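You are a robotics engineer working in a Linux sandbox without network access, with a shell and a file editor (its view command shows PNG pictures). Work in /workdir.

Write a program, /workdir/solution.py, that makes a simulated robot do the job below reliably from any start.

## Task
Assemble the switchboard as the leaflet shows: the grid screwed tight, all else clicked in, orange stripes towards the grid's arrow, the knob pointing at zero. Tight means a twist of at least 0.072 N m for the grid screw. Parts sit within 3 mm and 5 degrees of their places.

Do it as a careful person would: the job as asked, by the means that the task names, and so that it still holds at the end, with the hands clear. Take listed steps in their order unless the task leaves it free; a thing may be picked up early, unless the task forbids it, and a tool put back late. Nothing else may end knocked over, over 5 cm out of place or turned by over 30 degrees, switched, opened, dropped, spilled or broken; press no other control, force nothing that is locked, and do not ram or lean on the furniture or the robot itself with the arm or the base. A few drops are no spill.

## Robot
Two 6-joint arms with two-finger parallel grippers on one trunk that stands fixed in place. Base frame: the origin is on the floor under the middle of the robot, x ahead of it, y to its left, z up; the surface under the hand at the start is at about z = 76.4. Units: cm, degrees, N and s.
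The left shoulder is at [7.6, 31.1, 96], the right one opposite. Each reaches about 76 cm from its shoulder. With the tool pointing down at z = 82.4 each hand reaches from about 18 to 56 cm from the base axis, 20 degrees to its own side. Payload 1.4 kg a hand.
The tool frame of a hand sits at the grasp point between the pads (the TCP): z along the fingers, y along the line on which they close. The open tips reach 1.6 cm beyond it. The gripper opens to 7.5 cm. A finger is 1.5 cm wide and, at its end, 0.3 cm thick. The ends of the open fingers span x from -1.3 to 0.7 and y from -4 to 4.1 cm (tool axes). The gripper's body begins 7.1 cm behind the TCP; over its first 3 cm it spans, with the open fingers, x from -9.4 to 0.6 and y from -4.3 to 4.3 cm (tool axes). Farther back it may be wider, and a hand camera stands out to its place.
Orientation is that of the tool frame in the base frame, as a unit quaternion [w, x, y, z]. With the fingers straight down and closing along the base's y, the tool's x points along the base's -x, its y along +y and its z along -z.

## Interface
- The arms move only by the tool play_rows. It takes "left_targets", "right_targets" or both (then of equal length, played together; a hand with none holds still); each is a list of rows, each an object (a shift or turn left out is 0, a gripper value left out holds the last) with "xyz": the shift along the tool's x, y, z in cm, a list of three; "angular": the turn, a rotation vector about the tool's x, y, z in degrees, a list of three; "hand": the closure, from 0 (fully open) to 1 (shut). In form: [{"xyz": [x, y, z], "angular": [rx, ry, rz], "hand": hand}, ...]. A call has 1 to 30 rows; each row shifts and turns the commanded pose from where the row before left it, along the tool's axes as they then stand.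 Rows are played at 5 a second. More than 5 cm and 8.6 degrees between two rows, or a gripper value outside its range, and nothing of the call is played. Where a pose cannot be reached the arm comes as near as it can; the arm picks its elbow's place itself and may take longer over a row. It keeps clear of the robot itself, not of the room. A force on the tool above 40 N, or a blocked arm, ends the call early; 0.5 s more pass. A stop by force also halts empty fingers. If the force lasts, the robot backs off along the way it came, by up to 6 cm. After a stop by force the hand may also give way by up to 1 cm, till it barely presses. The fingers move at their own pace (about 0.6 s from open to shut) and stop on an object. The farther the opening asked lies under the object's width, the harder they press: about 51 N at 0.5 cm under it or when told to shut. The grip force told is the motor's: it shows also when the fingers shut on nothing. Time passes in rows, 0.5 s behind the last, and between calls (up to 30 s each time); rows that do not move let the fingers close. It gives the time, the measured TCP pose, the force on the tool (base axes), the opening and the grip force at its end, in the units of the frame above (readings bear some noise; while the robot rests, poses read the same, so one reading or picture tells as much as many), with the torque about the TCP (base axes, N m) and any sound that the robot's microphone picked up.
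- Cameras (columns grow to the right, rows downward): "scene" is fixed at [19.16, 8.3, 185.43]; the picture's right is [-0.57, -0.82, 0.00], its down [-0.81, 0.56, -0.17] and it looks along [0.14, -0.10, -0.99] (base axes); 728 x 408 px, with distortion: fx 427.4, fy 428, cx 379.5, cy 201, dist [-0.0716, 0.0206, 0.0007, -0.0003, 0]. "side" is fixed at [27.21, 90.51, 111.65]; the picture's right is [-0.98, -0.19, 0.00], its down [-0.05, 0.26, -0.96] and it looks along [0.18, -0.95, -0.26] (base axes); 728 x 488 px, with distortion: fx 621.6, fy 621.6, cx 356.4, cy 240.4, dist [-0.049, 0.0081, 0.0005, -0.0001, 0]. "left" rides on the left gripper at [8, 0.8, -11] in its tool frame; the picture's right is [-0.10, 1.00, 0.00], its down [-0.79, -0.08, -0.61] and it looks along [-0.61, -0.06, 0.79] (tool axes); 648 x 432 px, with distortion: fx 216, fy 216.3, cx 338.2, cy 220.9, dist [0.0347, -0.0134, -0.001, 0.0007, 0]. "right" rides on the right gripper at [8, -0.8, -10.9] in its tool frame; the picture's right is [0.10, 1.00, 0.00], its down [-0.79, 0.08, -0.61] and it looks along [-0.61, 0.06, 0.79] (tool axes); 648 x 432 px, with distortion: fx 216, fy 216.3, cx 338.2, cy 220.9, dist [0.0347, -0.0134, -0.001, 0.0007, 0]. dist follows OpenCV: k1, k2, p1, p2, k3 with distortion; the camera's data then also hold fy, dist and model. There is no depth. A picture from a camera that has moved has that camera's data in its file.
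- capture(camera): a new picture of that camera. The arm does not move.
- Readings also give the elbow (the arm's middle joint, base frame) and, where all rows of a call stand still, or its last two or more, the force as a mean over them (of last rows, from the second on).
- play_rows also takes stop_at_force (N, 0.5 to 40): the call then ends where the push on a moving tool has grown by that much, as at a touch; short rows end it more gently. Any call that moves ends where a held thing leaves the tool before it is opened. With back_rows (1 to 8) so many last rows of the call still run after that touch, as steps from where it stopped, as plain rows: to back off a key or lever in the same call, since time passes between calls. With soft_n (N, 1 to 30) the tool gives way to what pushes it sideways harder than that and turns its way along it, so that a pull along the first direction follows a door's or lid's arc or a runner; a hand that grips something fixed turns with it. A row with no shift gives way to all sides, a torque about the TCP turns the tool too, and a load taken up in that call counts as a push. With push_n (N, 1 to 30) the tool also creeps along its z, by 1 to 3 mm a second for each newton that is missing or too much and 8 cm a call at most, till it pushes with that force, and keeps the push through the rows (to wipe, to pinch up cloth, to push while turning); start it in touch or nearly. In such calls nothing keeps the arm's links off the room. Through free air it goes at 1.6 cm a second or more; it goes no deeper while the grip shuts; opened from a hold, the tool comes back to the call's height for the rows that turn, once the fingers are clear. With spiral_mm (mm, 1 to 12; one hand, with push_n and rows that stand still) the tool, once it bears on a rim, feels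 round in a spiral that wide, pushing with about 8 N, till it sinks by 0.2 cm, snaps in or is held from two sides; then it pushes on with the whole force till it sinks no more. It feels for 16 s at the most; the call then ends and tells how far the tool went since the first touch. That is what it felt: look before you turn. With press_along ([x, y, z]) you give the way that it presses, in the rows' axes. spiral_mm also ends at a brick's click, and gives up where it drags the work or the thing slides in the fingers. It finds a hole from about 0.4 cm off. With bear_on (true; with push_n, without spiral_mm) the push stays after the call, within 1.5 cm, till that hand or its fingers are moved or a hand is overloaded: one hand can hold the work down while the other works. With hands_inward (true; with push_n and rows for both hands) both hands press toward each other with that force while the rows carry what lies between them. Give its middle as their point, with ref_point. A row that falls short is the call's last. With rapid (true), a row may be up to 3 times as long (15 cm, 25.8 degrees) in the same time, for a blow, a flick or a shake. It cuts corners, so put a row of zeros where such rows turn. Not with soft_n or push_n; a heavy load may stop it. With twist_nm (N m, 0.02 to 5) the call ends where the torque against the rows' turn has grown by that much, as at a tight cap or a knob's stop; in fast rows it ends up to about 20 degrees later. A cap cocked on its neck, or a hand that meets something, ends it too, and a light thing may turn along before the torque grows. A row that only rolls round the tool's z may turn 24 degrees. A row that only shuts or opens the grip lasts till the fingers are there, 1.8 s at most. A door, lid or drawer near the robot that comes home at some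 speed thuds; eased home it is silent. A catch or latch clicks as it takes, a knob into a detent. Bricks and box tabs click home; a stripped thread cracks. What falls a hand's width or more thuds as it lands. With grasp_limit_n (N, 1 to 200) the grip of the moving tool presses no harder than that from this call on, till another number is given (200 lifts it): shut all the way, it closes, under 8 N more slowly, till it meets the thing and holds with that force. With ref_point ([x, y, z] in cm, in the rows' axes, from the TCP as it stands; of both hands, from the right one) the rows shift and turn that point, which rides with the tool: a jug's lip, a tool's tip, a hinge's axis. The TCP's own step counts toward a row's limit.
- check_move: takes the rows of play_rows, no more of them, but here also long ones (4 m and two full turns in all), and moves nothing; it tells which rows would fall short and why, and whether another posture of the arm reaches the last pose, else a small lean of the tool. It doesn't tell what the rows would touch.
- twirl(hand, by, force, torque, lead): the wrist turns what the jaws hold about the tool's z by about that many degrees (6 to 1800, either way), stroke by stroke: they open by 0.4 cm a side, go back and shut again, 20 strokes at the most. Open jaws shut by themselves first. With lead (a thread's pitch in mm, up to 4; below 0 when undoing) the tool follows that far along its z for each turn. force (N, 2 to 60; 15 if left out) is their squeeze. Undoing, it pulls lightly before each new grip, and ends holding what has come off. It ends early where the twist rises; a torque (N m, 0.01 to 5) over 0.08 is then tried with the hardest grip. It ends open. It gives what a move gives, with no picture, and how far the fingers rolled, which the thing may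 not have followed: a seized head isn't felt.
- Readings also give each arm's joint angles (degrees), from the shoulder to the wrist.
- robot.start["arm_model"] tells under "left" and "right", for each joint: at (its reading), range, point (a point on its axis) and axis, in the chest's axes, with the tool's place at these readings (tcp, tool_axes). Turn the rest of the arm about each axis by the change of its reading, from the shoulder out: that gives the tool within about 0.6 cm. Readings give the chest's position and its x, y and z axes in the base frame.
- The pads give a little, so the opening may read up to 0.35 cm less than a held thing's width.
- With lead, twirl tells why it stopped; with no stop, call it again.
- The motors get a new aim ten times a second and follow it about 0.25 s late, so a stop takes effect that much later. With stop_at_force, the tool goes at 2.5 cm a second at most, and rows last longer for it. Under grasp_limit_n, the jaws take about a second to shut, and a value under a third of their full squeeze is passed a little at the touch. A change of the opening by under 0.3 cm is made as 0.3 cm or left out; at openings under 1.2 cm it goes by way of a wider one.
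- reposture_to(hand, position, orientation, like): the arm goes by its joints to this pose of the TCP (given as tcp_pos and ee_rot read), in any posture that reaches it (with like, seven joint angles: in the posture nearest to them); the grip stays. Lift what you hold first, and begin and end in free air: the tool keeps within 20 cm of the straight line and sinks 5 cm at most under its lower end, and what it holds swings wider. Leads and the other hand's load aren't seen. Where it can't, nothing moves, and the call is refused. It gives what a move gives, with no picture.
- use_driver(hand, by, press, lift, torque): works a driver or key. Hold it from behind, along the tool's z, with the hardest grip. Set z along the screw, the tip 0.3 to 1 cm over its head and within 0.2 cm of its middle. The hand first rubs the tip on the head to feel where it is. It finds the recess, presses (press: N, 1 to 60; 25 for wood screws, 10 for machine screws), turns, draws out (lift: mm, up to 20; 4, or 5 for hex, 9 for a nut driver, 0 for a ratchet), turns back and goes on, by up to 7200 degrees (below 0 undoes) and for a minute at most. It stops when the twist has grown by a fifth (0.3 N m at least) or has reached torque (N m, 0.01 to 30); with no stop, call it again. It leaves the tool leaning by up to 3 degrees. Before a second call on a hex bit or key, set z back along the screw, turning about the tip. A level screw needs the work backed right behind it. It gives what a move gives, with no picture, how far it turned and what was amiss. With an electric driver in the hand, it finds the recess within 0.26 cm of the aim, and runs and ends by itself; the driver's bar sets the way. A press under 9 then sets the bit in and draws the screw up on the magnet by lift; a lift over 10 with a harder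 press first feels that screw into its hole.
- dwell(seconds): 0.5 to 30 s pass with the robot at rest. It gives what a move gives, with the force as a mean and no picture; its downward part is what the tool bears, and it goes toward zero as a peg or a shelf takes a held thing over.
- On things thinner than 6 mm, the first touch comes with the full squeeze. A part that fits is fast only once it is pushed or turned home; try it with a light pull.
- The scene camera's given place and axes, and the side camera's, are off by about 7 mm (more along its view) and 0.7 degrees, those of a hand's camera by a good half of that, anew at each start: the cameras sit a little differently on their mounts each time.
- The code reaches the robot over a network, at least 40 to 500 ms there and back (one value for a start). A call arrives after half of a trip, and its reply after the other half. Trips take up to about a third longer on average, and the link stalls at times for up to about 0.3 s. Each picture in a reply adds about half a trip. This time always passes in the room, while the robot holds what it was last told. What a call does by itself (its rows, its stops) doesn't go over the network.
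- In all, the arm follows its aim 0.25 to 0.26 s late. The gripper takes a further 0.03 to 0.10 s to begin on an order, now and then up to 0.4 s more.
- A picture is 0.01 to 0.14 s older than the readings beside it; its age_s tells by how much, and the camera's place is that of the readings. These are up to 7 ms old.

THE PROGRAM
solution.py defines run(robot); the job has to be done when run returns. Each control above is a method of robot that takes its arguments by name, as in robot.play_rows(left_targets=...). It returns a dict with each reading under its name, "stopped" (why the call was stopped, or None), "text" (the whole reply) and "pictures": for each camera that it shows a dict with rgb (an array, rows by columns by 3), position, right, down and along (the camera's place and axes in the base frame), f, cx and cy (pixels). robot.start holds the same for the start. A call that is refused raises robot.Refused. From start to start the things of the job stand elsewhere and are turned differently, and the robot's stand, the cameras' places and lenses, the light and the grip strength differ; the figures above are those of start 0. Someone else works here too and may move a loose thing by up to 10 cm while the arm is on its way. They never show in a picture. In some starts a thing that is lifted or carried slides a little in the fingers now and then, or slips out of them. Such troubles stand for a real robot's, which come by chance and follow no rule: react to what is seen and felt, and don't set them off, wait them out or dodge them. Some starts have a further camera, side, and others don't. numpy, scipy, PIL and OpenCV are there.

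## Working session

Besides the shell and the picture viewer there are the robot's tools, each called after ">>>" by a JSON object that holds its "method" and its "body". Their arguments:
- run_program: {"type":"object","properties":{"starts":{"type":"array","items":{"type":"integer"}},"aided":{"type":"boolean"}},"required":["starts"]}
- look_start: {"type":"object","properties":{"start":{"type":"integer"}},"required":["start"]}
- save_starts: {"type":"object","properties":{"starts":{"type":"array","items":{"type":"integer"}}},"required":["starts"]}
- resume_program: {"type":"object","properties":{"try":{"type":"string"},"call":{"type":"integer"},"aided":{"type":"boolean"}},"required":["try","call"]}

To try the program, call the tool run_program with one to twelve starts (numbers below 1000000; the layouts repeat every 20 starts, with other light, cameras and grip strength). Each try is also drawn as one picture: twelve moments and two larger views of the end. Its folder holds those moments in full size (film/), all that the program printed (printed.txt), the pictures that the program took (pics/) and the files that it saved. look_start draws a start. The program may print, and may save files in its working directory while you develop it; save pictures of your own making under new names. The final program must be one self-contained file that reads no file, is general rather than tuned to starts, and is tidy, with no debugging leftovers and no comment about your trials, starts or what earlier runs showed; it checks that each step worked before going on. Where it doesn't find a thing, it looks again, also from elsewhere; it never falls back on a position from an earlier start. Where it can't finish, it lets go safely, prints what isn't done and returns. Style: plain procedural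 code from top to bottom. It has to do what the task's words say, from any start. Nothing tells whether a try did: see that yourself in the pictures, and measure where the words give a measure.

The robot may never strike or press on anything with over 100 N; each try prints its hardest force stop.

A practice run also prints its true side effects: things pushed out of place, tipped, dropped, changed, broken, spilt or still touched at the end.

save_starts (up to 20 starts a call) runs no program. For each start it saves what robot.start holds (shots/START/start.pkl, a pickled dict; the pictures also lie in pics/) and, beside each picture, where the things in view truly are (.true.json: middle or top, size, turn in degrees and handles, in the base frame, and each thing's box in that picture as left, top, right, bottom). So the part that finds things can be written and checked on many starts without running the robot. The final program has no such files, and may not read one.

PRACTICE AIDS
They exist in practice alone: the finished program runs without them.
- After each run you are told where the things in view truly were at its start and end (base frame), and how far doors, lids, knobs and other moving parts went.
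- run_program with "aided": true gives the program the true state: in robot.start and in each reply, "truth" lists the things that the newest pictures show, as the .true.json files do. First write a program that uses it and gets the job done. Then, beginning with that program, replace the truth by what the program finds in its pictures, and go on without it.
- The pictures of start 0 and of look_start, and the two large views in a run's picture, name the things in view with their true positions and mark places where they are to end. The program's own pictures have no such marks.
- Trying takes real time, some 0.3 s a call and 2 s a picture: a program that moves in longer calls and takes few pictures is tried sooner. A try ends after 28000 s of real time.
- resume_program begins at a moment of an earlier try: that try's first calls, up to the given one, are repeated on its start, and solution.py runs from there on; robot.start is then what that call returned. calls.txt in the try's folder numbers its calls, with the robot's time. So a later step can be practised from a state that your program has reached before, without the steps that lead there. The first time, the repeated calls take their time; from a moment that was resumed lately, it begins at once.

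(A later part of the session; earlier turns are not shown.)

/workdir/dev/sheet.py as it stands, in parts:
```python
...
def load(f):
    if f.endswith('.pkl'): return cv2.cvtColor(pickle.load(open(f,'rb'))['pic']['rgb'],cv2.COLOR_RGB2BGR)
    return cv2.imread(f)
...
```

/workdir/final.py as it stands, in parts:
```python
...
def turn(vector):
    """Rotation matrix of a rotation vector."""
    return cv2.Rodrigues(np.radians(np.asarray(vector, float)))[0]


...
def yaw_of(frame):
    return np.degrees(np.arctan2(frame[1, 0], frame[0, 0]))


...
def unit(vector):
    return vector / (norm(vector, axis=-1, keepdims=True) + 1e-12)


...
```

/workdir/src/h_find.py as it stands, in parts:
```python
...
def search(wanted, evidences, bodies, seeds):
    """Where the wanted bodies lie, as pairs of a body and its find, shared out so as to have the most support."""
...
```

```bash
cd /workdir; cat src/h_find.py
```

```text
# ---------------------------------------------------------------- telling from colours what lies where
# A tone is a paint as it looks on a top face (even index) or on a side face (odd index).

TO_TONE = np.array([[1 / 3, 1 / 3, 1 / 3], [1, -1, 0], [0, 1, -1]])
TONES = (COLOURS @ TO_TONE.T)[:, None] + [(0, 0, 0), (-0.42, 0.07, 0.08)]
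TONE_LEEWAYS = np.hypot(LEEWAYS[:, None], [(0, 0, 0), (0.045, 0.2, 0.25)])
TONES[PAINT["steel"]], TONE_LEEWAYS[PAINT["steel"]] = TONES[PAINT["steel"], 0] + (0, 0.02, 0.02), LEEWAYS[PAINT["steel"]]
TONES, TONE_LEEWAYS = TONES.reshape(-1, 3).astype(np.float32), TONE_LEEWAYS.reshape(-1, 3).astype(np.float32)
STEEL = 2 * PAINT["steel"]


def tone_of(paint, normal):
    return 2 * paint + (normal[..., 2] < 0.55)


def spots_of(rows, columns):
    return np.stack(np.meshgrid(columns, rows), -1).reshape(-1, 2)


def balance(view):
    """Take out the camera's colour cast and the uneven light, by what the board and the cloth look like."""
    rows, columns = (np.arange(4, size, 9) for size in view.rgb.shape[:2])
    paint = cast(view.robot + scenery(), view.pose[:3, 3], sight_lines(view, spots_of(rows, columns)))[2]
    off = (np.log(view.rgb[np.ix_(rows, columns)].reshape(-1, 3) + 6) - COLOURS[paint]) @ TO_TONE.T
    grounds = [some for some in (paint == PAINT["wood"], paint == PAINT["cloth"]) if some.sum() > 40]
    if not grounds:
        return
    usual = np.mean([np.median(off[some], axis=0) for some in grounds], axis=0)
    plain = np.any(grounds, axis=0) & (np.abs(off - usual) < (0.8, 0.08, 0.1)).all(1)
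    sums = cv2.GaussianBlur(np.c_[plain * (off - usual)[:, 0], plain].reshape(len(rows), -1, 2), (0, 0), 4.5)
    light = cv2.resize(sums[..., 0] / (sums[..., 1] + 0.02), view.rgb.shape[1::-1])[..., None]
    view.rgb = np.maximum((view.rgb + 6) * np.exp(-light - inv(TO_TONE) @ usual) - 6, 0).astype(np.float32)


def long_runs(mask, length):
    """The part of a mask that holds straight runs of this length."""
    mask, runs = cv2.dilate(np.uint8(mask), np.ones((2, 2), np.uint8)), np.zeros(mask.shape, np.uint8)
    for angle in np.radians(range(0, 180, 6)):
        line, (x, y) = np.zeros((length, length), np.uint8), np.rint(length // 2 * np.r_[np.cos(angle), np.sin(angle)])
        cv2.line(line, (int(length // 2 - x), int(length // 2 - y)), (int(length // 2 + x), int(length // 2 + y)), 1)
        runs |= cv2.dilate(cv2.erode(mask, line, borderValue=0), line[::-1, ::-1])
    return cv2.dilate(runs, np.ones((5, 5), np.uint8)) > 0


def steel_evidence(light, red, green, surfaces, in_box, plain):
    """How much each pixel looks like a screw: grey against wood and cloth, a bright spot against the dark grid,
    and elsewhere as the plain evidence says."""
    near = np.ones((5, 5), np.uint8)
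    ground, cloth, dark = (cv2.erode(np.uint8(np.isin(surfaces, [PAINT[name] for name in names])), near) > 0
                           for names in (("wood", "cloth"), ("cloth",), ("black", "brass", "hole")))
    pink = red - 0.31 * green
    bare = np.float32(cloth & (pink > 0.07) & (pink < 0.17))
    sums = cv2.GaussianBlur(np.dstack([bare * (pink - 0.096), bare]), (0, 0), 7)
    pink -= cloth * np.maximum(sums[..., 0] / (sums[..., 1] + 0.02), 0)
    grey = np.clip((0.052 - pink) / 0.022, -2, 2) - cloth * np.clip((green - 0.1) / 0.02, 0, 4)
    spot = cv2.morphologyEx(cv2.morphologyEx(light, cv2.MORPH_CLOSE, near), cv2.MORPH_TOPHAT, np.ones((21, 21), np.uint8))
    shine = np.clip(np.minimum((spot - 0.27) / 0.08, grey + 1.5), -2, 2)
    steel = np.select([ground, dark & in_box], [grey, shine], np.minimum(0.5 * plain, 0.4))
    return np.minimum(steel, (light - 3.5) / 0.1)


def evidence(view, bodies, window=None, stride=1, tones=range(len(TONES))):
    """For each tone and pixel: how much better the tone explains the pixel than the bodies known to be there."""
    size, bodies = np.array(view.rgb.shape[1::-1]), view.robot + bodies
    low, high = (np.zeros(2, int), size) if window is None else np.clip(np.rint(window).astype(int), 0, size)
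    columns, rows = (np.arange(min(a, c - 2), max(b, min(a, c - 2) + 2), stride) for a, b, c in zip(low, high, size))
    rays = sight_lines(view, spots_of(rows, columns))
    rgb = cv2.GaussianBlur(view.rgb, (0, 0), 0.5 * stride)[np.ix_(rows, columns)] + 6
    light, red, green = np.moveaxis(np.log(rgb) @ TO_TONE.T.astype(np.float32), -1, 0)
    depth, which, paint, normal = (each.reshape(light.shape + each.shape[1:]) for each in cast(bodies, view.pose[:3, 3], rays))
    grain = (1.2 * np.exp(-light)) ** 2

    def likeness(tone):
        (level, reddish, greenish), (hue, brighter, darker) = TONES[tone], TONE_LEEWAYS[tone]
        return np.exp(-0.5 * (((light - level) / np.where(light > level, brighter, darker)) ** 2
                              + ((red - reddish) ** 2 + 0.6 * (green - greenish) ** 2) / (hue ** 2 + grain)))

    known, near = tone_of(paint, normal), np.ones((1 + 2 * (2 // stride),) * 2, np.uint8)
    expected = 0.15 * np.float32(cv2.morphologyEx(np.uint8(paint), cv2.MORPH_GRADIENT, np.ones((3, 3), np.uint8)) > 0)
    for tone in np.unique(known):
        alike = likeness(tone)
        if tone == 2 * PAINT["cloth"]:
            alike = np.maximum(alike, 0.6 * likeness(2 * PAINT["leaf"]))
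        expected = np.maximum(expected, alike * cv2.dilate(np.uint8(known == tone), near))
    free = cv2.dilate(np.uint8(np.isin(paint, (PAINT["other"], PAINT["paper"])) | (which < len(view.robot))), near) == 0
    gains = np.zeros((len(TONES),) + light.shape, np.float32)
    for tone in tones:
        gains[tone] = free * np.log((likeness(tone) + 0.08) / (expected + 0.08))
    kinds = np.array([getattr(body, "kind", "") for body in bodies])[which]
    steel = steel_evidence(light, red, green, paint, np.isin(kinds, ("box", "grid")), gains[STEEL])
    free &= cv2.dilate(np.uint8(kinds == "driver"), np.ones((25 // stride,) * 2, np.uint8)) == 0
    gains[STEEL:STEEL + 2] = free * steel * (~long_runs(steel > 0.5, 41) if stride == 1 else 1)
    return Record(view=view, low=np.array([columns[0], rows[0]]), stride=stride, gains=gains,
                  depth=np.float32(depth), rays=rays.reshape(light.shape + (3,)))


def window_round(view, point, radius):
    corners = project(view, point + radius * lattice((-1, 1), (-1, 1), (-0.7, 0.7)))
    return np.array([corners.min(0) - 3, corners.max(0) + 3])


def spread_directions(count):
    height, angle = np.linspace(-1, 1, 2 * count + 1)[1::2], np.arange(count) * np.pi * (3 - np.sqrt(5))
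    return np.c_[np.sqrt(1 - height ** 2)[:, None] * np.c_[np.cos(angle), np.sin(angle)], height]


DIRECTIONS = spread_directions(120)


def skin_of(shape, count=700):
    """Points spread over a solid's surface, with their normals, areas and paints, and from where each one shows."""
    if hasattr(shape, "skin"):
        return shape.skin
    hulls, found = [ConvexHull(part.corners) for part in shape.pieces], []
    cell = sum(hull.area for hull in hulls) / count
    for part, hull in zip(shape.pieces, hulls):
        triangles = hull.points[hull.simplices]
        areas = np.cumsum(norm(np.cross(triangles[:, 1] - triangles[:, 0], triangles[:, 2] - triangles[:, 0]), axis=1)) / 2
        index = np.arange(max(30, int(areas[-1] / cell)))
        at = np.searchsorted(areas, (index + 0.5) / len(index) * areas[-1])
        shares = (index[:, None] * (0.754878, 0.569840) + 0.5) % 1
        shares = np.where(shares.sum(1, keepdims=True) > 1, 1 - shares, shares)
        points = triangles[at, 0] + np.einsum("nk,nkj->nj", shares, triangles[at, 1:] - triangles[at, :1])
        found.append(np.c_[points, hull.equations[at, :3], np.full((len(at), 2), (areas[-1] / len(at), part.paint))])
    found, body = np.vstack(found), [Record(shape=shape, pose=np.eye(4))]
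    outside = found[:, :3] + 0.015 * found[:, 3:6]
    shows = np.array([cast(body, 100 * way, outside - 100 * way)[0] > 1 for way in DIRECTIONS])
    keep = np.random.default_rng(0).permutation(np.flatnonzero(shows.any(0)))
    found = found[keep].astype(np.float32)
    shape.skin = Record(point=found[:, :3], normal=found[:, 3:6], area=found[:, 6], paint=found[:, 7].astype(int),
                        shows=shows[:, keep] | (DIRECTIONS @ found[:, 3:6].T < 0.1))
    return shape.skin


def support(shape, frames, evidences, share=1.0):
    """For each pose of the solid: the evidence summed over the pixels that it would cover, and how many they are."""
    skin = skin_of(shape)
    some = slice(int(len(skin.point) * share))
    total, covered = np.zeros(len(frames)), np.zeros(len(frames))
    tone = 2 * skin.paint[some] + (frames[:, 2, :3].astype(np.float32) @ skin.normal[some].T < 0.55)
    for each in evidences:
        to_camera = (inv(each.view.pose) @ frames).astype(np.float32)
        local = np.swapaxes(to_camera[:, :3, :3] @ skin.point[some].T + to_camera[:, :3, 3:], 1, 2)
        eye = -np.einsum("nij,ni->nj", to_camera[:, :3, :3], to_camera[:, :3, 3])
        facing = np.maximum(eye @ skin.normal[some].T - (skin.normal * skin.point).sum(1)[some], 0)
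        depth = np.maximum(local[..., 2], 2)
        column, row = np.moveaxis(np.rint((pixels(each.view, local) - each.low) / each.stride).astype(int), -1, 0)
        height, width = each.depth.shape
        inside = (column >= 0) & (column < width) & (row >= 0) & (row < height) & (depth > 2)
        at = np.where(inside, row * width + column, 0)
        shows = skin.shows[((eye - shape.middle) @ DIRECTIONS.T).argmax(1), some]
        area = (inside & shows & (depth < each.depth.ravel()[at] + 0.4)) * facing * skin.area[some] / depth ** 3
        area *= each.view.focal.prod() / share
        total += (area * each.gains.ravel()[tone * (height * width) + at]).sum(1)
        covered += area.sum(1)
    return total, covered


# How each kind can lie: the turns from upright about its own x and y.
SIDES, ENDS, OVER = [(90, 0, 0), (-90, 0, 0)], [(0, 90, 0), (0, -90, 0)], [(180, 0, 0)]
RESTS = {kind: [turn(vector) for vector in [(0, 0, 0)] + others] for kinds, others in (
    (("box", "grid", "plate", "driver"), []),
    (("rocker", "indicator", "fuse", "socket", "regulator"), SIDES + OVER + ENDS),
    (("knob",), SIDES[:1] + OVER)) for kind in kinds}


def relief(bodies, centre, radius, cell, spread=1):
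    """A function that tells how high the bodies reach at places round the centre, within so many cells."""
    steps, eye = np.arange(-radius, radius, cell), np.r_[centre[:2], 5000.0]
    depth = cast(bodies, eye, lattice(steps, steps, [TABLE_Z - eye[2]]))[0]
    heights = cv2.dilate((eye[2] + (TABLE_Z - eye[2]) * depth).reshape(len(steps), -1), np.ones((spread, spread)))

    def height_at(places):
        index = np.clip(np.rint((places[..., :2] - centre[:2] + radius) / cell).astype(int), 0, len(steps) - 1)
        return heights[index[..., 0], index[..., 1]]

    return height_at


def laid_down(shape, middles, axes, height_at):
    """Poses of the solid with its middle over these places, let down till it touches."""
    feet = np.vstack([shape.corners[::1 + len(shape.corners) // 40], skin_of(shape).point[:40]]) - shape.middle
    feet = feet @ np.swapaxes(axes, 1, 2)
    heights = (height_at(middles[:, None, :2] + feet[..., :2]) - feet[..., 2]).max(1)
    return poses(np.c_[middles[:, :2], heights] - axes @ shape.middle, axes)


def rough_poses(body, seed, evidences, height_at):
    """Of many resting poses round the seed: the best upright one, and the best few with another rest or yaw."""
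    shape, rests = body.shape, np.array(RESTS[body.kind])
    steps = shape.radius * (np.linspace(-0.45, 0.45, 4) if shape.radius < 6 else np.linspace(-0.7, 0.7, 12))
    rest, yaw, x, y = lattice(range(len(rests)), range(0, 360, 15), steps, steps).T
    axes, skin = turns(2, yaw) @ rests[rest.astype(int)], skin_of(shape)
    bulk = np.average(skin.point, axis=0, weights=skin.area) - shape.middle
    frames = laid_down(shape, seed[:2] + np.c_[x, y] - (axes @ bulk)[:, :2], axes, height_at)
    total, best = support(shape, frames, evidences, 0.2)[0], []
    for allowed in (rest == 0, True, True, True)[:2 + len(rests) // 2]:
        at = np.where(allowed, total, -np.inf).argmax()
        best.append(frames[at])
        total[(rest == rest[at]) & ((np.abs(wrap(yaw - yaw[at])) < 50) | (body.kind == "knob"))] = -np.inf
    return best


def polish(body, frame, evidences, height_at, doubts, rounds=6, count=120, share=0.5):
    """Move a resting pose till it has the most support. Returns it, its support and the pixels covered."""
    shape, random = body.shape, np.random.default_rng(0)
    mean, spread, middle = np.zeros(6), np.diag(doubts), carry(frame, shape.middle)
    for _ in range(rounds):
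        twists = mean + np.vstack([np.zeros(6), random.normal(size=(count, 6)) @ spread.T])
        axes = Rotation.from_rotvec(np.radians(twists[:, 3:])).as_matrix() @ frame[:3, :3]
        frames = laid_down(shape, middle + twists[:, :3], axes, height_at)
        frames[:, 2, 3] += twists[:, 2]
        total, covered = support(shape, frames, evidences, share)
        tilt = np.abs(axes[:, 2] @ np.array(RESTS[body.kind])[:, 2].T).max(1)
        order = np.argsort(covered.mean() * (twists[:, 2] ** 2 + 1.5 * (1 - tilt)) - total)
        best = twists[order[:count // 8]]
        mean, spread = best.mean(0), root_of(0.8 * np.cov(best.T) + 0.25 * spread @ spread.T)
    total, covered = support(shape, frames[order[:1]], evidences)
    return Record(kind=body.kind, shape=shape, pose=frames[order[0]], total=total[0], covered=covered[0])


def best_poses(body, seed, evidences, height_at):
    """The best supported pose near the seed, and the upright one too if it is not far behind."""
    tilt = 0.3 if body.shape.radius > 6 else 6
    doubts = np.array([min(0.15 * body.shape.radius, 0.9)] * 2 + [0.1, tilt, tilt, 7])
    found = [polish(body, frame, evidences, height_at, doubts, 4, 64, 0.35)
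             for frame in rough_poses(body, seed, evidences, height_at)]
    best = max(found, key=lambda each: each.total)
    kept = [best] + found[:1] * int(best.pose[2, 2] < 0.9 and found[0].total > 0.7 * best.total)
    return [polish(body, each.pose, evidences, height_at, 0.5 * doubts) for each in kept if each.total > 0]


def seeds_of(wanted, evidences, count):
    """The places where the most of the wanted bodies' paints shows unexplained."""
    radius = np.mean([body.shape.radius for body in wanted])
    paints = np.unique(np.concatenate([body.shape.paints for body in wanted]))
    cell, corner = min(0.4, radius / 4), np.array([5.0, -75.0])
    heap, seen = np.zeros((2, int(88 / cell), int(150 / cell)), np.float32)
    for each in evidences:
        gain = each.gains[np.r_[2 * paints, 2 * paints + 1]].max(0)
        depth = np.minimum(each.depth, 200) + min(0.45 * radius, 1.6) / np.minimum(each.rays[..., 2], -0.2)
        cells = ((each.view.pose[:2, 3] + each.rays[..., :2] * depth[..., None] - corner) / cell).astype(int)
        near = depth < 45 if radius > 1 else depth * norm(each.rays, axis=-1) < 31
        good = (gain != 0) & near & ((cells >= 0) & (cells < heap.shape)).all(-1)
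        np.add.at(heap, tuple(cells[good].T), np.maximum(gain[good] - 0.5, 0))
        np.add.at(seen, tuple(cells[good].T), 1)
    heap, seen = (cv2.GaussianBlur(each, (0, 0), 0.42 * radius / cell) for each in (heap, seen))
    heap, seeds = heap / (seen + (0.25 if radius > 1 else 5)), []
    while len(seeds) < count and heap.max() > 0.02:
        row, column = np.unravel_index(heap.argmax(), heap.shape)
        seeds.append(np.r_[corner + cell * (np.array([row, column]) + 0.5), BOARD_Z + 0.3 * min(radius, 4)])
        cv2.circle(heap, (int(column), int(row)), int(1.15 * radius / cell), 0, -1)
    return seeds


def covered_by(body, each):
    """The pixels of an evidence that the body would cover, with its depth and tone at each."""
    rays, eye = each.rays.reshape(-1, 3), each.view.pose[:3, 3]
    near = np.flatnonzero(norm(np.cross(unit(rays), middle_of(body) - eye), axis=1) < body.shape.radius)
    depth, _, paint, normal = cast([body], eye, rays[near])
    met = depth < each.depth.ravel()[near] + 0.4
    return near[met], depth[met], tone_of(paint, normal)[met]


def exact_support(body, evidences):
    """Like support, but pixel by pixel, so that small markings tell."""
    total, covered = 0.0, 0
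    for each in evidences:
        at, _, tone = covered_by(body, each)
        total += each.gains.reshape(len(TONES), -1)[tone, at].sum() * each.stride ** 2
        covered += len(at) * each.stride ** 2
    return total, covered


def explain(evidences, body):
    """What a body that has been found covers is no evidence for others."""
    for each in evidences:
        mask = np.zeros(each.depth.shape, np.uint8)
        mask.ravel()[covered_by(body, each)[0]] = 1
        each.gains[:, cv2.dilate(mask, np.ones((3, 3), np.uint8)) > 0] = 0


def fit_outline(body, views, others, doubts):
    """Refine a body's pose from its edges in pictures whose cameras' poses are known. Returns the share found."""
    start, pivot, root, state = body.pose, middle_of(body), np.diag(doubts), np.zeros(6)
    marks = [(view, edge_points(view, [body], view.robot + others, 4)) for view in views]
    marks, found = [(view, each) for view, each in marks if len(each.body)], []
    for reach in (4, 3, 2) if marks else ():
        measured = []
        for view, each in marks:
            local, spots, across = place_marks(view, [body], each)
            measured.append(edge_responses(view, spots, across, each.step, reach)
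                            + (mark_slopes(view, local, across, pivot) @ root,))
        state, _, found = best_move(*map(np.concatenate, zip(*measured)), state, reach / 3)
        body.pose = nudged(start, root @ state, pivot)
    return np.sum(found) / (len(found) + 3)


def pose_doubts(body):
    tilt = 0.3 if body.shape.radius > 6 else 7 if body.kind == "screw" else 3
    return np.array([0.2, 0.2, 0.08, tilt, tilt, max(tilt, 12 / body.shape.radius)])


VARIANTS = dict(grid=(180,), rocker=(180,), socket=(90, 180, 270), regulator=(90, 180, 270), knob=range(8, 360, 8))


def turned_right(offer, evidences, others, height_at):
    """Of the poses that share the offer's outline, the one that its markings speak for."""
    views, variants = [each.view for each in evidences], []
    fit_outline(offer, views, others, pose_doubts(offer))
    frames, knob = [offer.pose], offer.kind == "knob"
    if knob:
        frames.append(nudged(offer.pose, np.r_[0, 0, 0, 180 * offer.pose[:3, 0]], middle_of(offer)))
    for frame, yaw in itertools.product(frames, (0, *VARIANTS.get(offer.kind, ()))):
        variant = Record(kind=offer.kind, shape=offer.shape, pose=frame @ flat(0, 0, 0, yaw))
        if offer.kind in ("rocker", "socket", "regulator"):
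            variant = polish(offer, variant.pose, evidences, height_at, pose_doubts(offer) * (1.5, 1.5, 1, 1, 1, 1), 5, 80)
            fit_outline(variant, views, others, pose_doubts(offer))
        variant.total, variant.covered = exact_support(variant, evidences)
        variants.append(variant)
    best = max(variants, key=lambda variant: variant.total + 4 * variant.pose[2, 2] * np.sqrt(offer.covered) * knob)
    best.share = fit_outline(best, views, others, pose_doubts(offer))
    return best


def screw_cover(middles, axes, sunk, eyes, rays, fat):
    """How much of each pixel the screws would cover. Against wood they look slimmer than against black."""
    distance, sight = norm(middles - eyes, axis=1, keepdims=True), unit(middles - eyes)
    across = unit(np.cross(sight, axes + 1e-4))
    along = np.cross(across, sight)
    a, b = (np.float32(way * distance) @ rays.T for way in (along, across))
    sine, cosine = (np.abs(np.float32(way * axes).sum(1, keepdims=True)) for way in (along, sight))
    outside = []
    for radius, middle, half in ((0.35, 0.54, 0.19), (0.14, sunk / 2, 0.74 - sunk / 2)):
        flatness = np.maximum(cosine, 0.3)
        past = np.maximum(np.abs(a - middle * sine) - half * sine + radius * (flatness - cosine), 0) / flatness
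        reach = np.hypot(past, b) + 1e-6
        outside.append((reach - radius) * reach / (np.hypot(past / flatness, b) + 1e-6))
    return 0.5 - 0.5 * np.tanh((np.minimum(*outside) - fat) * 175 / np.float32(distance))


def screw_frames(states):
    """Screws' poses about their middles, from the place, the height of the lowest point, the tilt and the yaw."""
    sine, cosine = np.abs(np.sin(np.radians(states[:, 3]))), np.cos(np.radians(states[:, 3]))
    rise = np.maximum(0.8 * cosine + 0.17 * sine, 0.4 * sine - np.minimum(0.4 * cosine, 0.8 * cosine))
    return poses(states[:, :3] + np.outer(rise, UP), turns(2, states[:, 4]) @ turns(1, states[:, 3]))


def grey_patches(point, evidences, leeway):
    """For each picture: the camera's pose, the sight lines that pass near the point unhindered,
    how steel-grey each looks, and the height at which it ends."""
    patches = []
    for each in evidences:
        rays, gain = unit(each.rays.reshape(-1, 3)), each.gains[STEEL].ravel()
        line, free = point - each.view.pose[:3, 3], (each.depth * norm(each.rays, axis=-1)).ravel()
        near = (norm(np.cross(rays, line), axis=1) < 1.7) & (gain != 0) & (free > norm(line) - leeway)
        ends = np.minimum(each.view.pose[2, 3] + np.minimum(free[near], 200) * rays[near, 2], BOARD_Z)
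        patches.append((each.view.pose, np.float32(rays[near]), 0.5 + gain[near] / 4, np.float32(ends)))
    return patches


def screw_misfit(frames, shifts, patches, fat=0.0):
    """Cover less greyness, for screws' poses about their middles and two sideways shifts of each camera.
    A screw does not show where a sight line ends on something higher than its top."""
    sunk = 0.65 * (frames[0, 2, 2] > 0.99 and frames[0, 2, 3] < BOARD_Z + 1)
    tops = np.float32(frames[:, 2, 3:] + 0.45 + 0.5 * np.abs(frames[:, 2, 2:3]))
    return np.hstack([screw_cover(frames[:, :3, 3], frames[:, :3, 2], sunk,
                                  camera[:3, 3] + shifts[:, 2 * k:2 * k + 2] @ camera[:3, :2].T, rays, fat)
                      * np.clip(0.5 + 2.5 * (tops - ends), 0, 1) - grey
                      for k, (camera, rays, grey, ends) in enumerate(patches)])


def fit_screw(frames_of, start, patches, camera_doubt, fat=0.0):
    """Fit a screw whose pose follows from a few numbers, each in units of its doubt."""
    count, grey = len(start), np.concatenate([patch[2] for patch in patches])
    state = np.r_[start, np.zeros(2 * len(patches))]
    for _ in range(9):
        states = state + 0.02 * np.eye(len(state) + 1, len(state), -1)
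        frames = frames_of(states[:, :count])
        miss = screw_misfit(frames, camera_doubt * states[:, count:], patches, fat) / 0.6
        slopes = (miss[1:] - miss[0]) / 0.02
        state = state - np.linalg.solve(slopes @ slopes.T + 1.5 * np.eye(len(state)), slopes @ miss[0] + state)
    shape, cover = SHAPES["screw"], 0.6 * miss[0] + grey
    totals = [4 * some.sum() for some in np.split(cover * (grey - 0.25), np.cumsum([len(patch[2]) for patch in patches]))]
    return Record(kind="screw", shape=shape, pose=frames[0] @ pose(-shape.middle), cost=miss[0] @ miss[0] + state @ state,
                  covered=cover.sum(), total=sum(totals), second=sorted(totals)[-2],
                  share=cover @ grey / (cover @ cover + (1 - cover) @ np.maximum(2 * grey - 1, 0) + 3))


def screw_at(seed, evidences, height_at):
    """The screw that best fits the grey outlines near the seed: lying, on its head, leaning, or in the strip.
    At a step in the ground both levels are tried; a head in the step or in the air is unlikely."""
    patches, steps, starts, found = grey_patches(seed, evidences, 1.2), np.linspace(-0.7, 0.7, 6), [], []
    for tilt, lowest, leeway in ((78, 0, 2), (180, 0, 2), (40, -0.6, 15), (115, 0.6, 15)):
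        states = lattice(seed[0] + steps, seed[1] + steps, [0], [tilt], range(0, 360, 360 if tilt == 180 else 20))
        states[:, 2] = height_at(screw_frames(states) @ (0, 0, lowest, 1))
        misses = screw_misfit(screw_frames(states), np.zeros((1, 2 * len(patches))), patches)
        in_leaflet = gaps(screw_frames(states)[:, :3] @ (0, 0, -0.8, 1), scenery()[-1:]) < -0.25
        states = states[np.argsort((misses ** 2).sum(1) + 1e4 * in_leaflet)]
        other_level = np.argmax(np.abs(states[:, 2] - states[0, 2]) > 0.5) * (lowest == 0)
        starts += [(states[index], (1, 1, 0.06, leeway, 50), 1 + leeway / 70, 2 if lowest else 0.85)
                   for index in {0, other_level}]
    starts += [(np.r_[hole, 0, 0], (0.12, 0.12, 0.05, 1, 1), 0.7, 2)
               for hole in carry(world.things[0].pose, STRIP_HOLES) if norm(hole - seed) < 1.3]
    for start, doubts, odds, highest in starts:
        found.append(fit_screw(lambda states: screw_frames(start + states * doubts), np.zeros(5), patches, 0.06))
        head = carry(found[-1].pose, (0, 0, 1.4))
        over_ground = head[2] - height_at(circle(*head[:2], 0.27, 8)).max()
        found[-1].cost *= odds * (1 if -0.25 < over_ground < highest else 1.6)
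    return min(found, key=lambda each: each.cost)


def refit_screw(screw, view):
    """The screw as one more picture shows it. In the fingers it may have slid and tipped."""
    head, middle = carry(screw.pose, (0, 0, 1.4)), middle_of(screw)
    patches = grey_patches(middle, [evidence(view, scenery([screw]), window_round(view, middle, 2.4))], 0.55)
    held, tip_shows = screw.holder is not None, angle_between(screw.pose[:3, 2], view.pose[:3, 3] - head) > 20
    axes = np.diag((0.09, 0.09, 0.07, 1, 1, 4 * tip_shows))
    if held:
        axes = both_axes(tool_of(screw.holder)) * (0.1, 0.02, 0.1, 2 * tip_shows, 4 * tip_shows, 0.5 * tip_shows)

    def frames_of(states):
        twists = states @ axes.T
        spins = Rotation.from_rotvec(np.radians(twists[:, 3:])).as_matrix()
        return poses(head + twists[:, :3] + spins @ (middle - head), spins @ screw.pose[:3, :3])

    starts = lattice((0, -3, 3), [0], [0], [0], (0, -2, 2), [0])[:9 if held else 1]
    return min((fit_screw(frames_of, start, patches, 0.015, 0.075 * held) for start in starts), key=lambda each: each.cost)


def convincing(offer):
    """A find has to have the colours and some of the outline, or nearly all of the outline, which glare leaves alone."""
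    coloured = offer.total > 0.25 * offer.covered + 3 * np.sqrt(offer.covered) + 5
    return coloured and offer.share > (0.2 if offer.kind == "driver" else 0.35) or offer.share > 0.85 and offer.kind != "screw"


def offers_at(seed, wanted, evidences, bodies, hunches=()):
    """The best pose near the seed for each of the wanted kinds, from the pictures that show the most there.
    Hunches are bodies whose poses are tried as well."""
    probe = Record(shape=SHAPES["knob"], pose=pose(seed))
    near = [each for each in evidences if in_picture(each.view, carry(inv(each.view.pose), seed), -20)]
    near = sorted(near, key=lambda each: -np.count_nonzero(each.gains[STEEL].ravel()[covered_by(probe, each)[0]]))[:3]
    if not near:
        return []
    height_at = relief([body for body in bodies if body is not SHELF], seed,
                       2 + 1.8 * max(body.shape.radius for body in wanted), 0.2)
    if wanted[0].kind == "screw":
        offer, drivers = screw_at(seed, near, height_at), [body for body in bodies if getattr(body, "kind", "") == "driver"]
        return [offer] * int(convincing(offer) and offer.second > 15 and gaps(middle_of(offer)[None], drivers)[0] > 1)
    offers = [offer for body in {body.kind: body for body in wanted}.values()
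              for offer in best_poses(body, seed, near, height_at) if offer.total > 0.2 * offer.covered]
    least = 0.5 * max((offer.total for offer in offers), default=0)
    offers = [offer for offer in offers if offer.total > least]
    offers += [Record(kind=body.kind, shape=body.shape, pose=body.pose, covered=exact_support(body, near)[1])
               for body in hunches]
    return [offer for offer in (turned_right(offer, near, bodies, height_at) for offer in offers) if convincing(offer)]


def search(wanted, evidences, bodies, seeds):
    """Where the wanted bodies lie, as pairs of a body and its find, shared out so as to have the most support."""
    sites = []
    for seed in seeds:
        for offer in offers_at(seed, wanted, evidences, bodies):
            same = [site for site in sites if norm(middle_of(site[0]) - middle_of(offer)) < max(0.75 * offer.shape.radius, 1)]
            same[0].append(offer) if same else sites.append([offer])
        if sum(max(offer.share for offer in site) > 0.7 for site in sites) >= len(wanted):
            break
    best = [[max((offer for offer in site if offer.kind == body.kind), key=worth, default=None) for site in sites]
            for body in wanted]
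    table = np.array([[worth(offer) for offer in row] for row in best]).reshape(len(wanted), -1)
    return [(wanted[a], best[a][b]) for a, b in zip(*linear_sum_assignment(-table)) if best[a][b] is not None]


def worth(offer):
    return 0 if offer is None else max(offer.total, 0.2 * offer.covered) * offer.share
```

```bash
cd /workdir/dev; cat > t102.py <<'E'
import sys,re,glob,pickle
from env import *
np.set_printoptions(suppress=True,precision=2,linewidth=200)
for d in sorted(sum((glob.glob('../runs/%s_*'%r) for r in sys.argv[1:]),[])):
    last=None;plan='';taps=0
    for l in open(d+'/log.txt'):
        m=re.search(r'\. p(\d+) ',l)
        if m: last=int(m[1])
        if 'plan' in l and 'HOME' in l: plan=re.search(r'hold.*lean \d+',l)[0]; taps=0
        if 'press 4' in l: taps+=1; pr=re.search(r'drift.*',l)[0]
        if 'line_up' in l: lu=re.search(r'off.*',l)[0]
        m=re.search(r'ST (pressed|risen) \[(.*)\] (\d+)',l)
        if m:
            v=np.array(m[2].split(),float); p=pickle.load(open(d+'/p%03d.pk'%last,'rb'))
            B=[x for x in p['truth'] if x['name']=='surface box']
            box=[t for t in p['things'] if t[0]=='box'][0][1]
            yb=B[0]['yaw']+90 if B else yaw_of(box)
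            w=turn((0,0,yb))@v; x=unit(p['tool'][:3,0]*(1,1,0)); y=np.cross(UP,x)
            if m[1]=='pressed': print(d[-12:],plan,'|',pr,'| taps',taps-1,'| toolx %.2f y %.2f dz %.2f tilt %s'%(w@x,w@y,w[2],m[3]),'pitchsign %.2f'%p['tool'][2,0],end=' ')
            else: print('->',m[3],'%.1f'%norm(v-(0,0,.5)))
E
python3 t102.py 046 047
```

```text
046_start121 hold 24 w0.8 open 2.4 pad [-0.33  1.4 ] lean 0 | drift 0.16 bend 1.0 F 3 h -0.04 | taps 1 | toolx 0.00 y 0.00 dz 0.50 tilt 0 pitchsign 0.40 -> 0 0.0
046_start121 hold 28 w0.8 open 1.7 pad [0.33 1.42] lean 8 | drift 0.15 bend 0.4 F 1 h -0.03 | taps 1 | toolx -0.01 y 0.05 dz 0.50 tilt 0 pitchsign 0.34 -> 0 0.1
046_start123 hold 28 w0.8 open 2.4 pad [0.15 1.35] lean 0 | drift 0.09 bend 0.2 F 5 h 0.25 | taps 5 | toolx -0.13 y -0.18 dz 0.70 tilt 3 pitchsign -0.46 -> 0 0.0
046_start123 hold 28 w0.8 open 2.4 pad [0.33 1.42] lean 8 | drift 0.09 bend 0.5 F 4 h 0.03 | taps 1 | toolx -0.02 y -0.03 dz 0.50 tilt 0 pitchsign 0.33 -> 0 0.0
046_start125 hold 28 w0.8 open 2.4 pad [0.33 1.42] lean 8 | drift 0.19 bend 0.7 F 4 h 0.08 | taps 1 | toolx -0.03 y -0.03 dz 0.50 tilt 0 pitchsign 0.34 -> 0 0.1
046_start125 hold 16 w0.8 open 2.4 pad [0.15 1.35] lean 0 | drift 0.08 bend 0.6 F 3 h -0.09 | taps 1 | toolx -0.01 y -0.04 dz 0.50 tilt 0 pitchsign 0.27 -> 0 0.0
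046_start126 hold 36 w0.8 open 2.4 pad [0.33 1.42] lean 8 | drift 0.17 bend 1.0 F 4 h 0.15 | taps 1 | toolx 0.05 y 0.09 dz 0.60 tilt 1 pitchsign 0.46 -> 0 0.1
046_start128 hold 24 w0.8 open 2.4 pad [0.33 1.42] lean 6 | drift 0.08 bend 0.8 F 3 h 0.01 | taps 1 | toolx 0.07 y 0.07 dz 0.50 tilt 0 pitchsign 0.31 -> 0 0.0
046_start128 hold 32 w0.8 open 2.4 pad [0.33 1.42] lean 8 | drift 0.19 bend 0.9 F 3 h 0.01 | taps 1 | toolx 0.22 y 0.04 dz 0.50 tilt 11 pitchsign 0.40 -> 0 0.0
046_start129 hold 36 w0.8 open 2.4 pad [0.15 1.35] lean 0 | drift 0.46 bend 1.2 F 4 h 0.29 | taps 1 | toolx -0.18 y -0.10 dz 0.70 tilt 3 pitchsign -0.58 -> 0 0.0
046_start129 hold 32 w0.8 open 2.4 pad [0.33 1.42] lean 8 | drift 0.21 bend 0.6 F 4 h 0.10 | taps 1 | toolx -0.07 y 0.07 dz 0.60 tilt 2 pitchsign 0.41 -> 0 0.1
046_start130 hold 32 w0.8 open 2.4 pad [0.33 1.42] lean 8 | drift 0.28 bend 1.1 F 4 h 0.35 | taps 1 | toolx 0.31 y 0.06 dz 0.80 tilt 6 pitchsign 0.39 -> 0 0.0
046_start130 hold 32 w0.8 open 2.4 pad [0.33 1.42] lean 8 | drift 0.17 bend 0.6 F 4 h 0.30 | taps 1 | toolx 0.03 y 0.10 dz 0.60 tilt 1 pitchsign 0.41 -> 0 0.1
046_start131 hold 28 w0.8 open 2.4 pad [0.33 1.42] lean 8 | drift 0.14 bend 0.4 F 4 h 0.04 | taps 1 | toolx 0.17 y 0.10 dz 0.50 tilt 7 pitchsign 0.34 -> 0 0.0
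046_start131 hold 16 w0.8 open 2.4 pad [0.15 1.35] lean 0 | drift 0.18 bend 0.8 F 4 h 0.23 | taps 1 | toolx 0.28 y 0.00 dz 0.70 tilt 4 pitchsign 0.28 -> 0 0.1
046_start132 hold 16 w0.8 open 2.4 pad [0.15 1.35] lean 0 | drift 0.08 bend 0.4 F 3 h -0.05 | taps 1 | toolx -0.03 y -0.02 dz 0.50 tilt 0 pitchsign 0.27 -> 0 0.0
046_start132 hold 28 w0.8 open 2.4 pad [0.33 1.42] lean 8 | drift 0.12 bend 0.6 F 4 h 0.08 | taps 2 | toolx 0.24 y 0.02 dz 0.50 tilt 11 pitchsign 0.34 -> 0 0.0
046_start135 hold 28 w0.8 open 2.4 pad [0.33 1.42] lean 8 | drift 0.06 bend 0.4 F 3 h 0.01 | taps 1 | toolx 0.14 y -0.00 dz 0.50 tilt 8 pitchsign 0.34 -> 78 22.9
046_start136 hold 28 w0.8 open 2.4 pad [0.33 1.42] lean 8 | drift 0.06 bend 0.6 F 4 h 0.14 | taps 1 | toolx -0.03 y -0.01 dz 0.50 tilt 1 pitchsign 0.34 -> 0 0.1
046_start136 hold 36 w0.8 open 2.4 pad [0.33 1.42] lean 8 | drift 0.30 bend 1.3 F 4 h 0.33 | taps 1 | toolx 0.23 y -0.04 dz 0.70 tilt 6 pitchsign 0.47 -> 34 0.2
046_start139 hold 36 w0.8 open 2.4 pad [0.33 1.42] lean 8 | drift 0.24 bend 1.0 F 4 h 0.12 | taps 1 | toolx 0.09 y 0.02 dz 0.50 tilt 9 pitchsign 0.46 -> 66 0.5
046_start139 hold 44 w0.8 open 2.4 pad [0.33 1.42] lean 8 | drift 0.33 bend 1.4 F 3 h 0.30 | taps 1 | toolx 0.30 y -0.02 dz 0.80 tilt 6 pitchsign 0.58 -> 0 0.0
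047_start141 hold 24 w0.8 open 2.4 pad [-0.33  1.4 ] lean 0 | drift 0.20 bend 0.7 F 3 h -0.01 | taps 1 | toolx -0.05 y -0.09 dz 0.50 tilt 0 pitchsign 0.40 -> 0 0.1
047_start141 hold 32 w0.8 open 2.4 pad [0.33 1.42] lean 8 | drift 0.18 bend 1.0 F 4 h 0.07 | taps 1 | toolx 0.22 y 0.02 dz 0.50 tilt 10 pitchsign 0.40 -> 2 1.0
047_start143 hold 24 w0.8 open 2.4 pad [0.15 1.35] lean 6 | drift 0.10 bend 0.8 F 3 h -0.01 | taps 1 | toolx -0.05 y -0.09 dz 0.50 tilt 0 pitchsign 0.31 -> 0 0.1
047_start143 hold 32 w0.8 open 2.4 pad [0.33 1.42] lean 8 | drift 0.14 bend 0.7 F 3 h 0.10 | taps 1 | toolx 0.17 y -0.10 dz 0.60 tilt 7 pitchsign 0.40 -> 66 0.5
047_start145 hold 16 w0.8 open 2.4 pad [0.15 1.35] lean 0 | drift 0.10 bend 0.5 F 3 h -0.02 | taps 1 | toolx 0.00 y 0.00 dz 0.50 tilt 0 pitchsign 0.27 -> 0 0.0
047_start145 hold 32 w0.8 open 1.7 pad [0.52 1.42] lean 8 | drift 0.05 bend 0.1 F 1 h 0.04 | taps 1 | toolx 0.04 y 0.03 dz 0.50 tilt 0 pitchsign 0.40 -> 0 0.1
047_start146 hold 36 w0.8 open 2.4 pad [0.33 1.42] lean 8 | drift 0.33 bend 1.4 F 4 h 0.17 | taps 1 | toolx 0.25 y -0.14 dz 0.70 tilt 8 pitchsign 0.46 -> 0 0.0
047_start148 hold 28 w0.8 open 2.4 pad [0.33 1.42] lean 8 | drift 0.17 bend 0.9 F 4 h 0.17 | taps 1 | toolx 0.07 y 0.07 dz 0.50 tilt 1 pitchsign 0.34 -> 0 0.1
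047_start148 hold 40 w0.8 open 2.4 pad [0.33 1.42] lean 8 | drift 0.29 bend 1.2 F 4 h 0.24 | taps 1 | toolx 0.27 y 0.07 dz 0.70 tilt 7 pitchsign 0.53 -> 25 0.2
047_start149 hold 36 w0.8 open 2.4 pad [0.15 1.35] lean 0 | drift 0.19 bend 0.5 F 3 h -0.03 | taps 1 | toolx 0.00 y 0.00 dz 0.50 tilt 0 pitchsign -0.59 -> 0 0.0
047_start149 hold 28 w0.8 open 2.4 pad [0.33 1.42] lean 8 | drift 0.15 bend 0.3 F 4 h 0.07 | taps 1 | toolx 0.07 y 0.07 dz 0.50 tilt 0 pitchsign 0.34 -> 0 0.1
047_start150 hold 28 w0.8 open 1.7 pad [0.33 1.42] lean 8 | drift 0.14 bend 1.0 F 4 h 0.25 | taps 1 | toolx 0.05 y -0.09 dz 0.60 tilt 4 pitchsign 0.33 -> 0 0.0
047_start150 hold 32 w0.8 open 2.4 pad [0.33 1.42] lean 8 | drift 0.23 bend 0.9 F 4 h 0.26 | taps 1 | toolx 0.14 y 0.13 dz 0.70 tilt 8 pitchsign 0.41 -> 78 11.5
047_start151 hold 32 w0.8 open 2.4 pad [0.33 1.42] lean 8 | drift 0.17 bend 0.6 F 3 h 0.04 | taps 1 | toolx 0.00 y 0.00 dz 0.50 tilt 1 pitchsign 0.40 -> 0 0.1
047_start151 hold 16 w0.8 open 2.4 pad [0.15 1.35] lean 0 | drift 0.11 bend 0.6 F 3 h 0.02 | taps 1 | toolx 0.00 y 0.00 dz 0.50 tilt 0 pitchsign 0.27 -> 0 0.1
047_start152 hold 28 w0.8 open 2.4 pad [0.33 1.42] lean 8 | drift 0.16 bend 0.4 F 4 h 0.02 | taps 1 | toolx 0.22 y 0.01 dz 0.50 tilt 9 pitchsign 0.33 -> 0 0.0
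047_start152 hold 16 w0.8 open 2.4 pad [0.15 1.35] lean 0 | drift 0.06 bend 0.4 F 3 h 0.07 | taps 1 | toolx -0.05 y -0.09 dz 0.50 tilt 0 pitchsign 0.27 -> 0 0.1
047_start155 hold 28 w0.8 open 2.4 pad [0.33 1.42] lean 8 | drift 0.17 bend 0.5 F 4 h 0.18 | taps 1 | toolx 0.20 y -0.10 dz 0.50 tilt 8 pitchsign 0.34 -> 0 0.0
047_start159 hold 32 w0.8 open 2.4 pad [0.33 1.42] lean 8 | drift 0.20 bend 1.1 F 3 h 0.01 | taps 1 | toolx 0.11 y 0.13 dz 0.50 tilt 8 pitchsign 0.40 -> 180 26.2
047_start159 hold 28 w0.8 open 2.4 pad [0.33 1.42] lean 8 | drift 0.08 bend 0.3 F 4 h 0.17 | taps 1 | toolx 0.00 y 0.00 dz 0.50 tilt 0 pitchsign 0.34 -> 0 0.1
```

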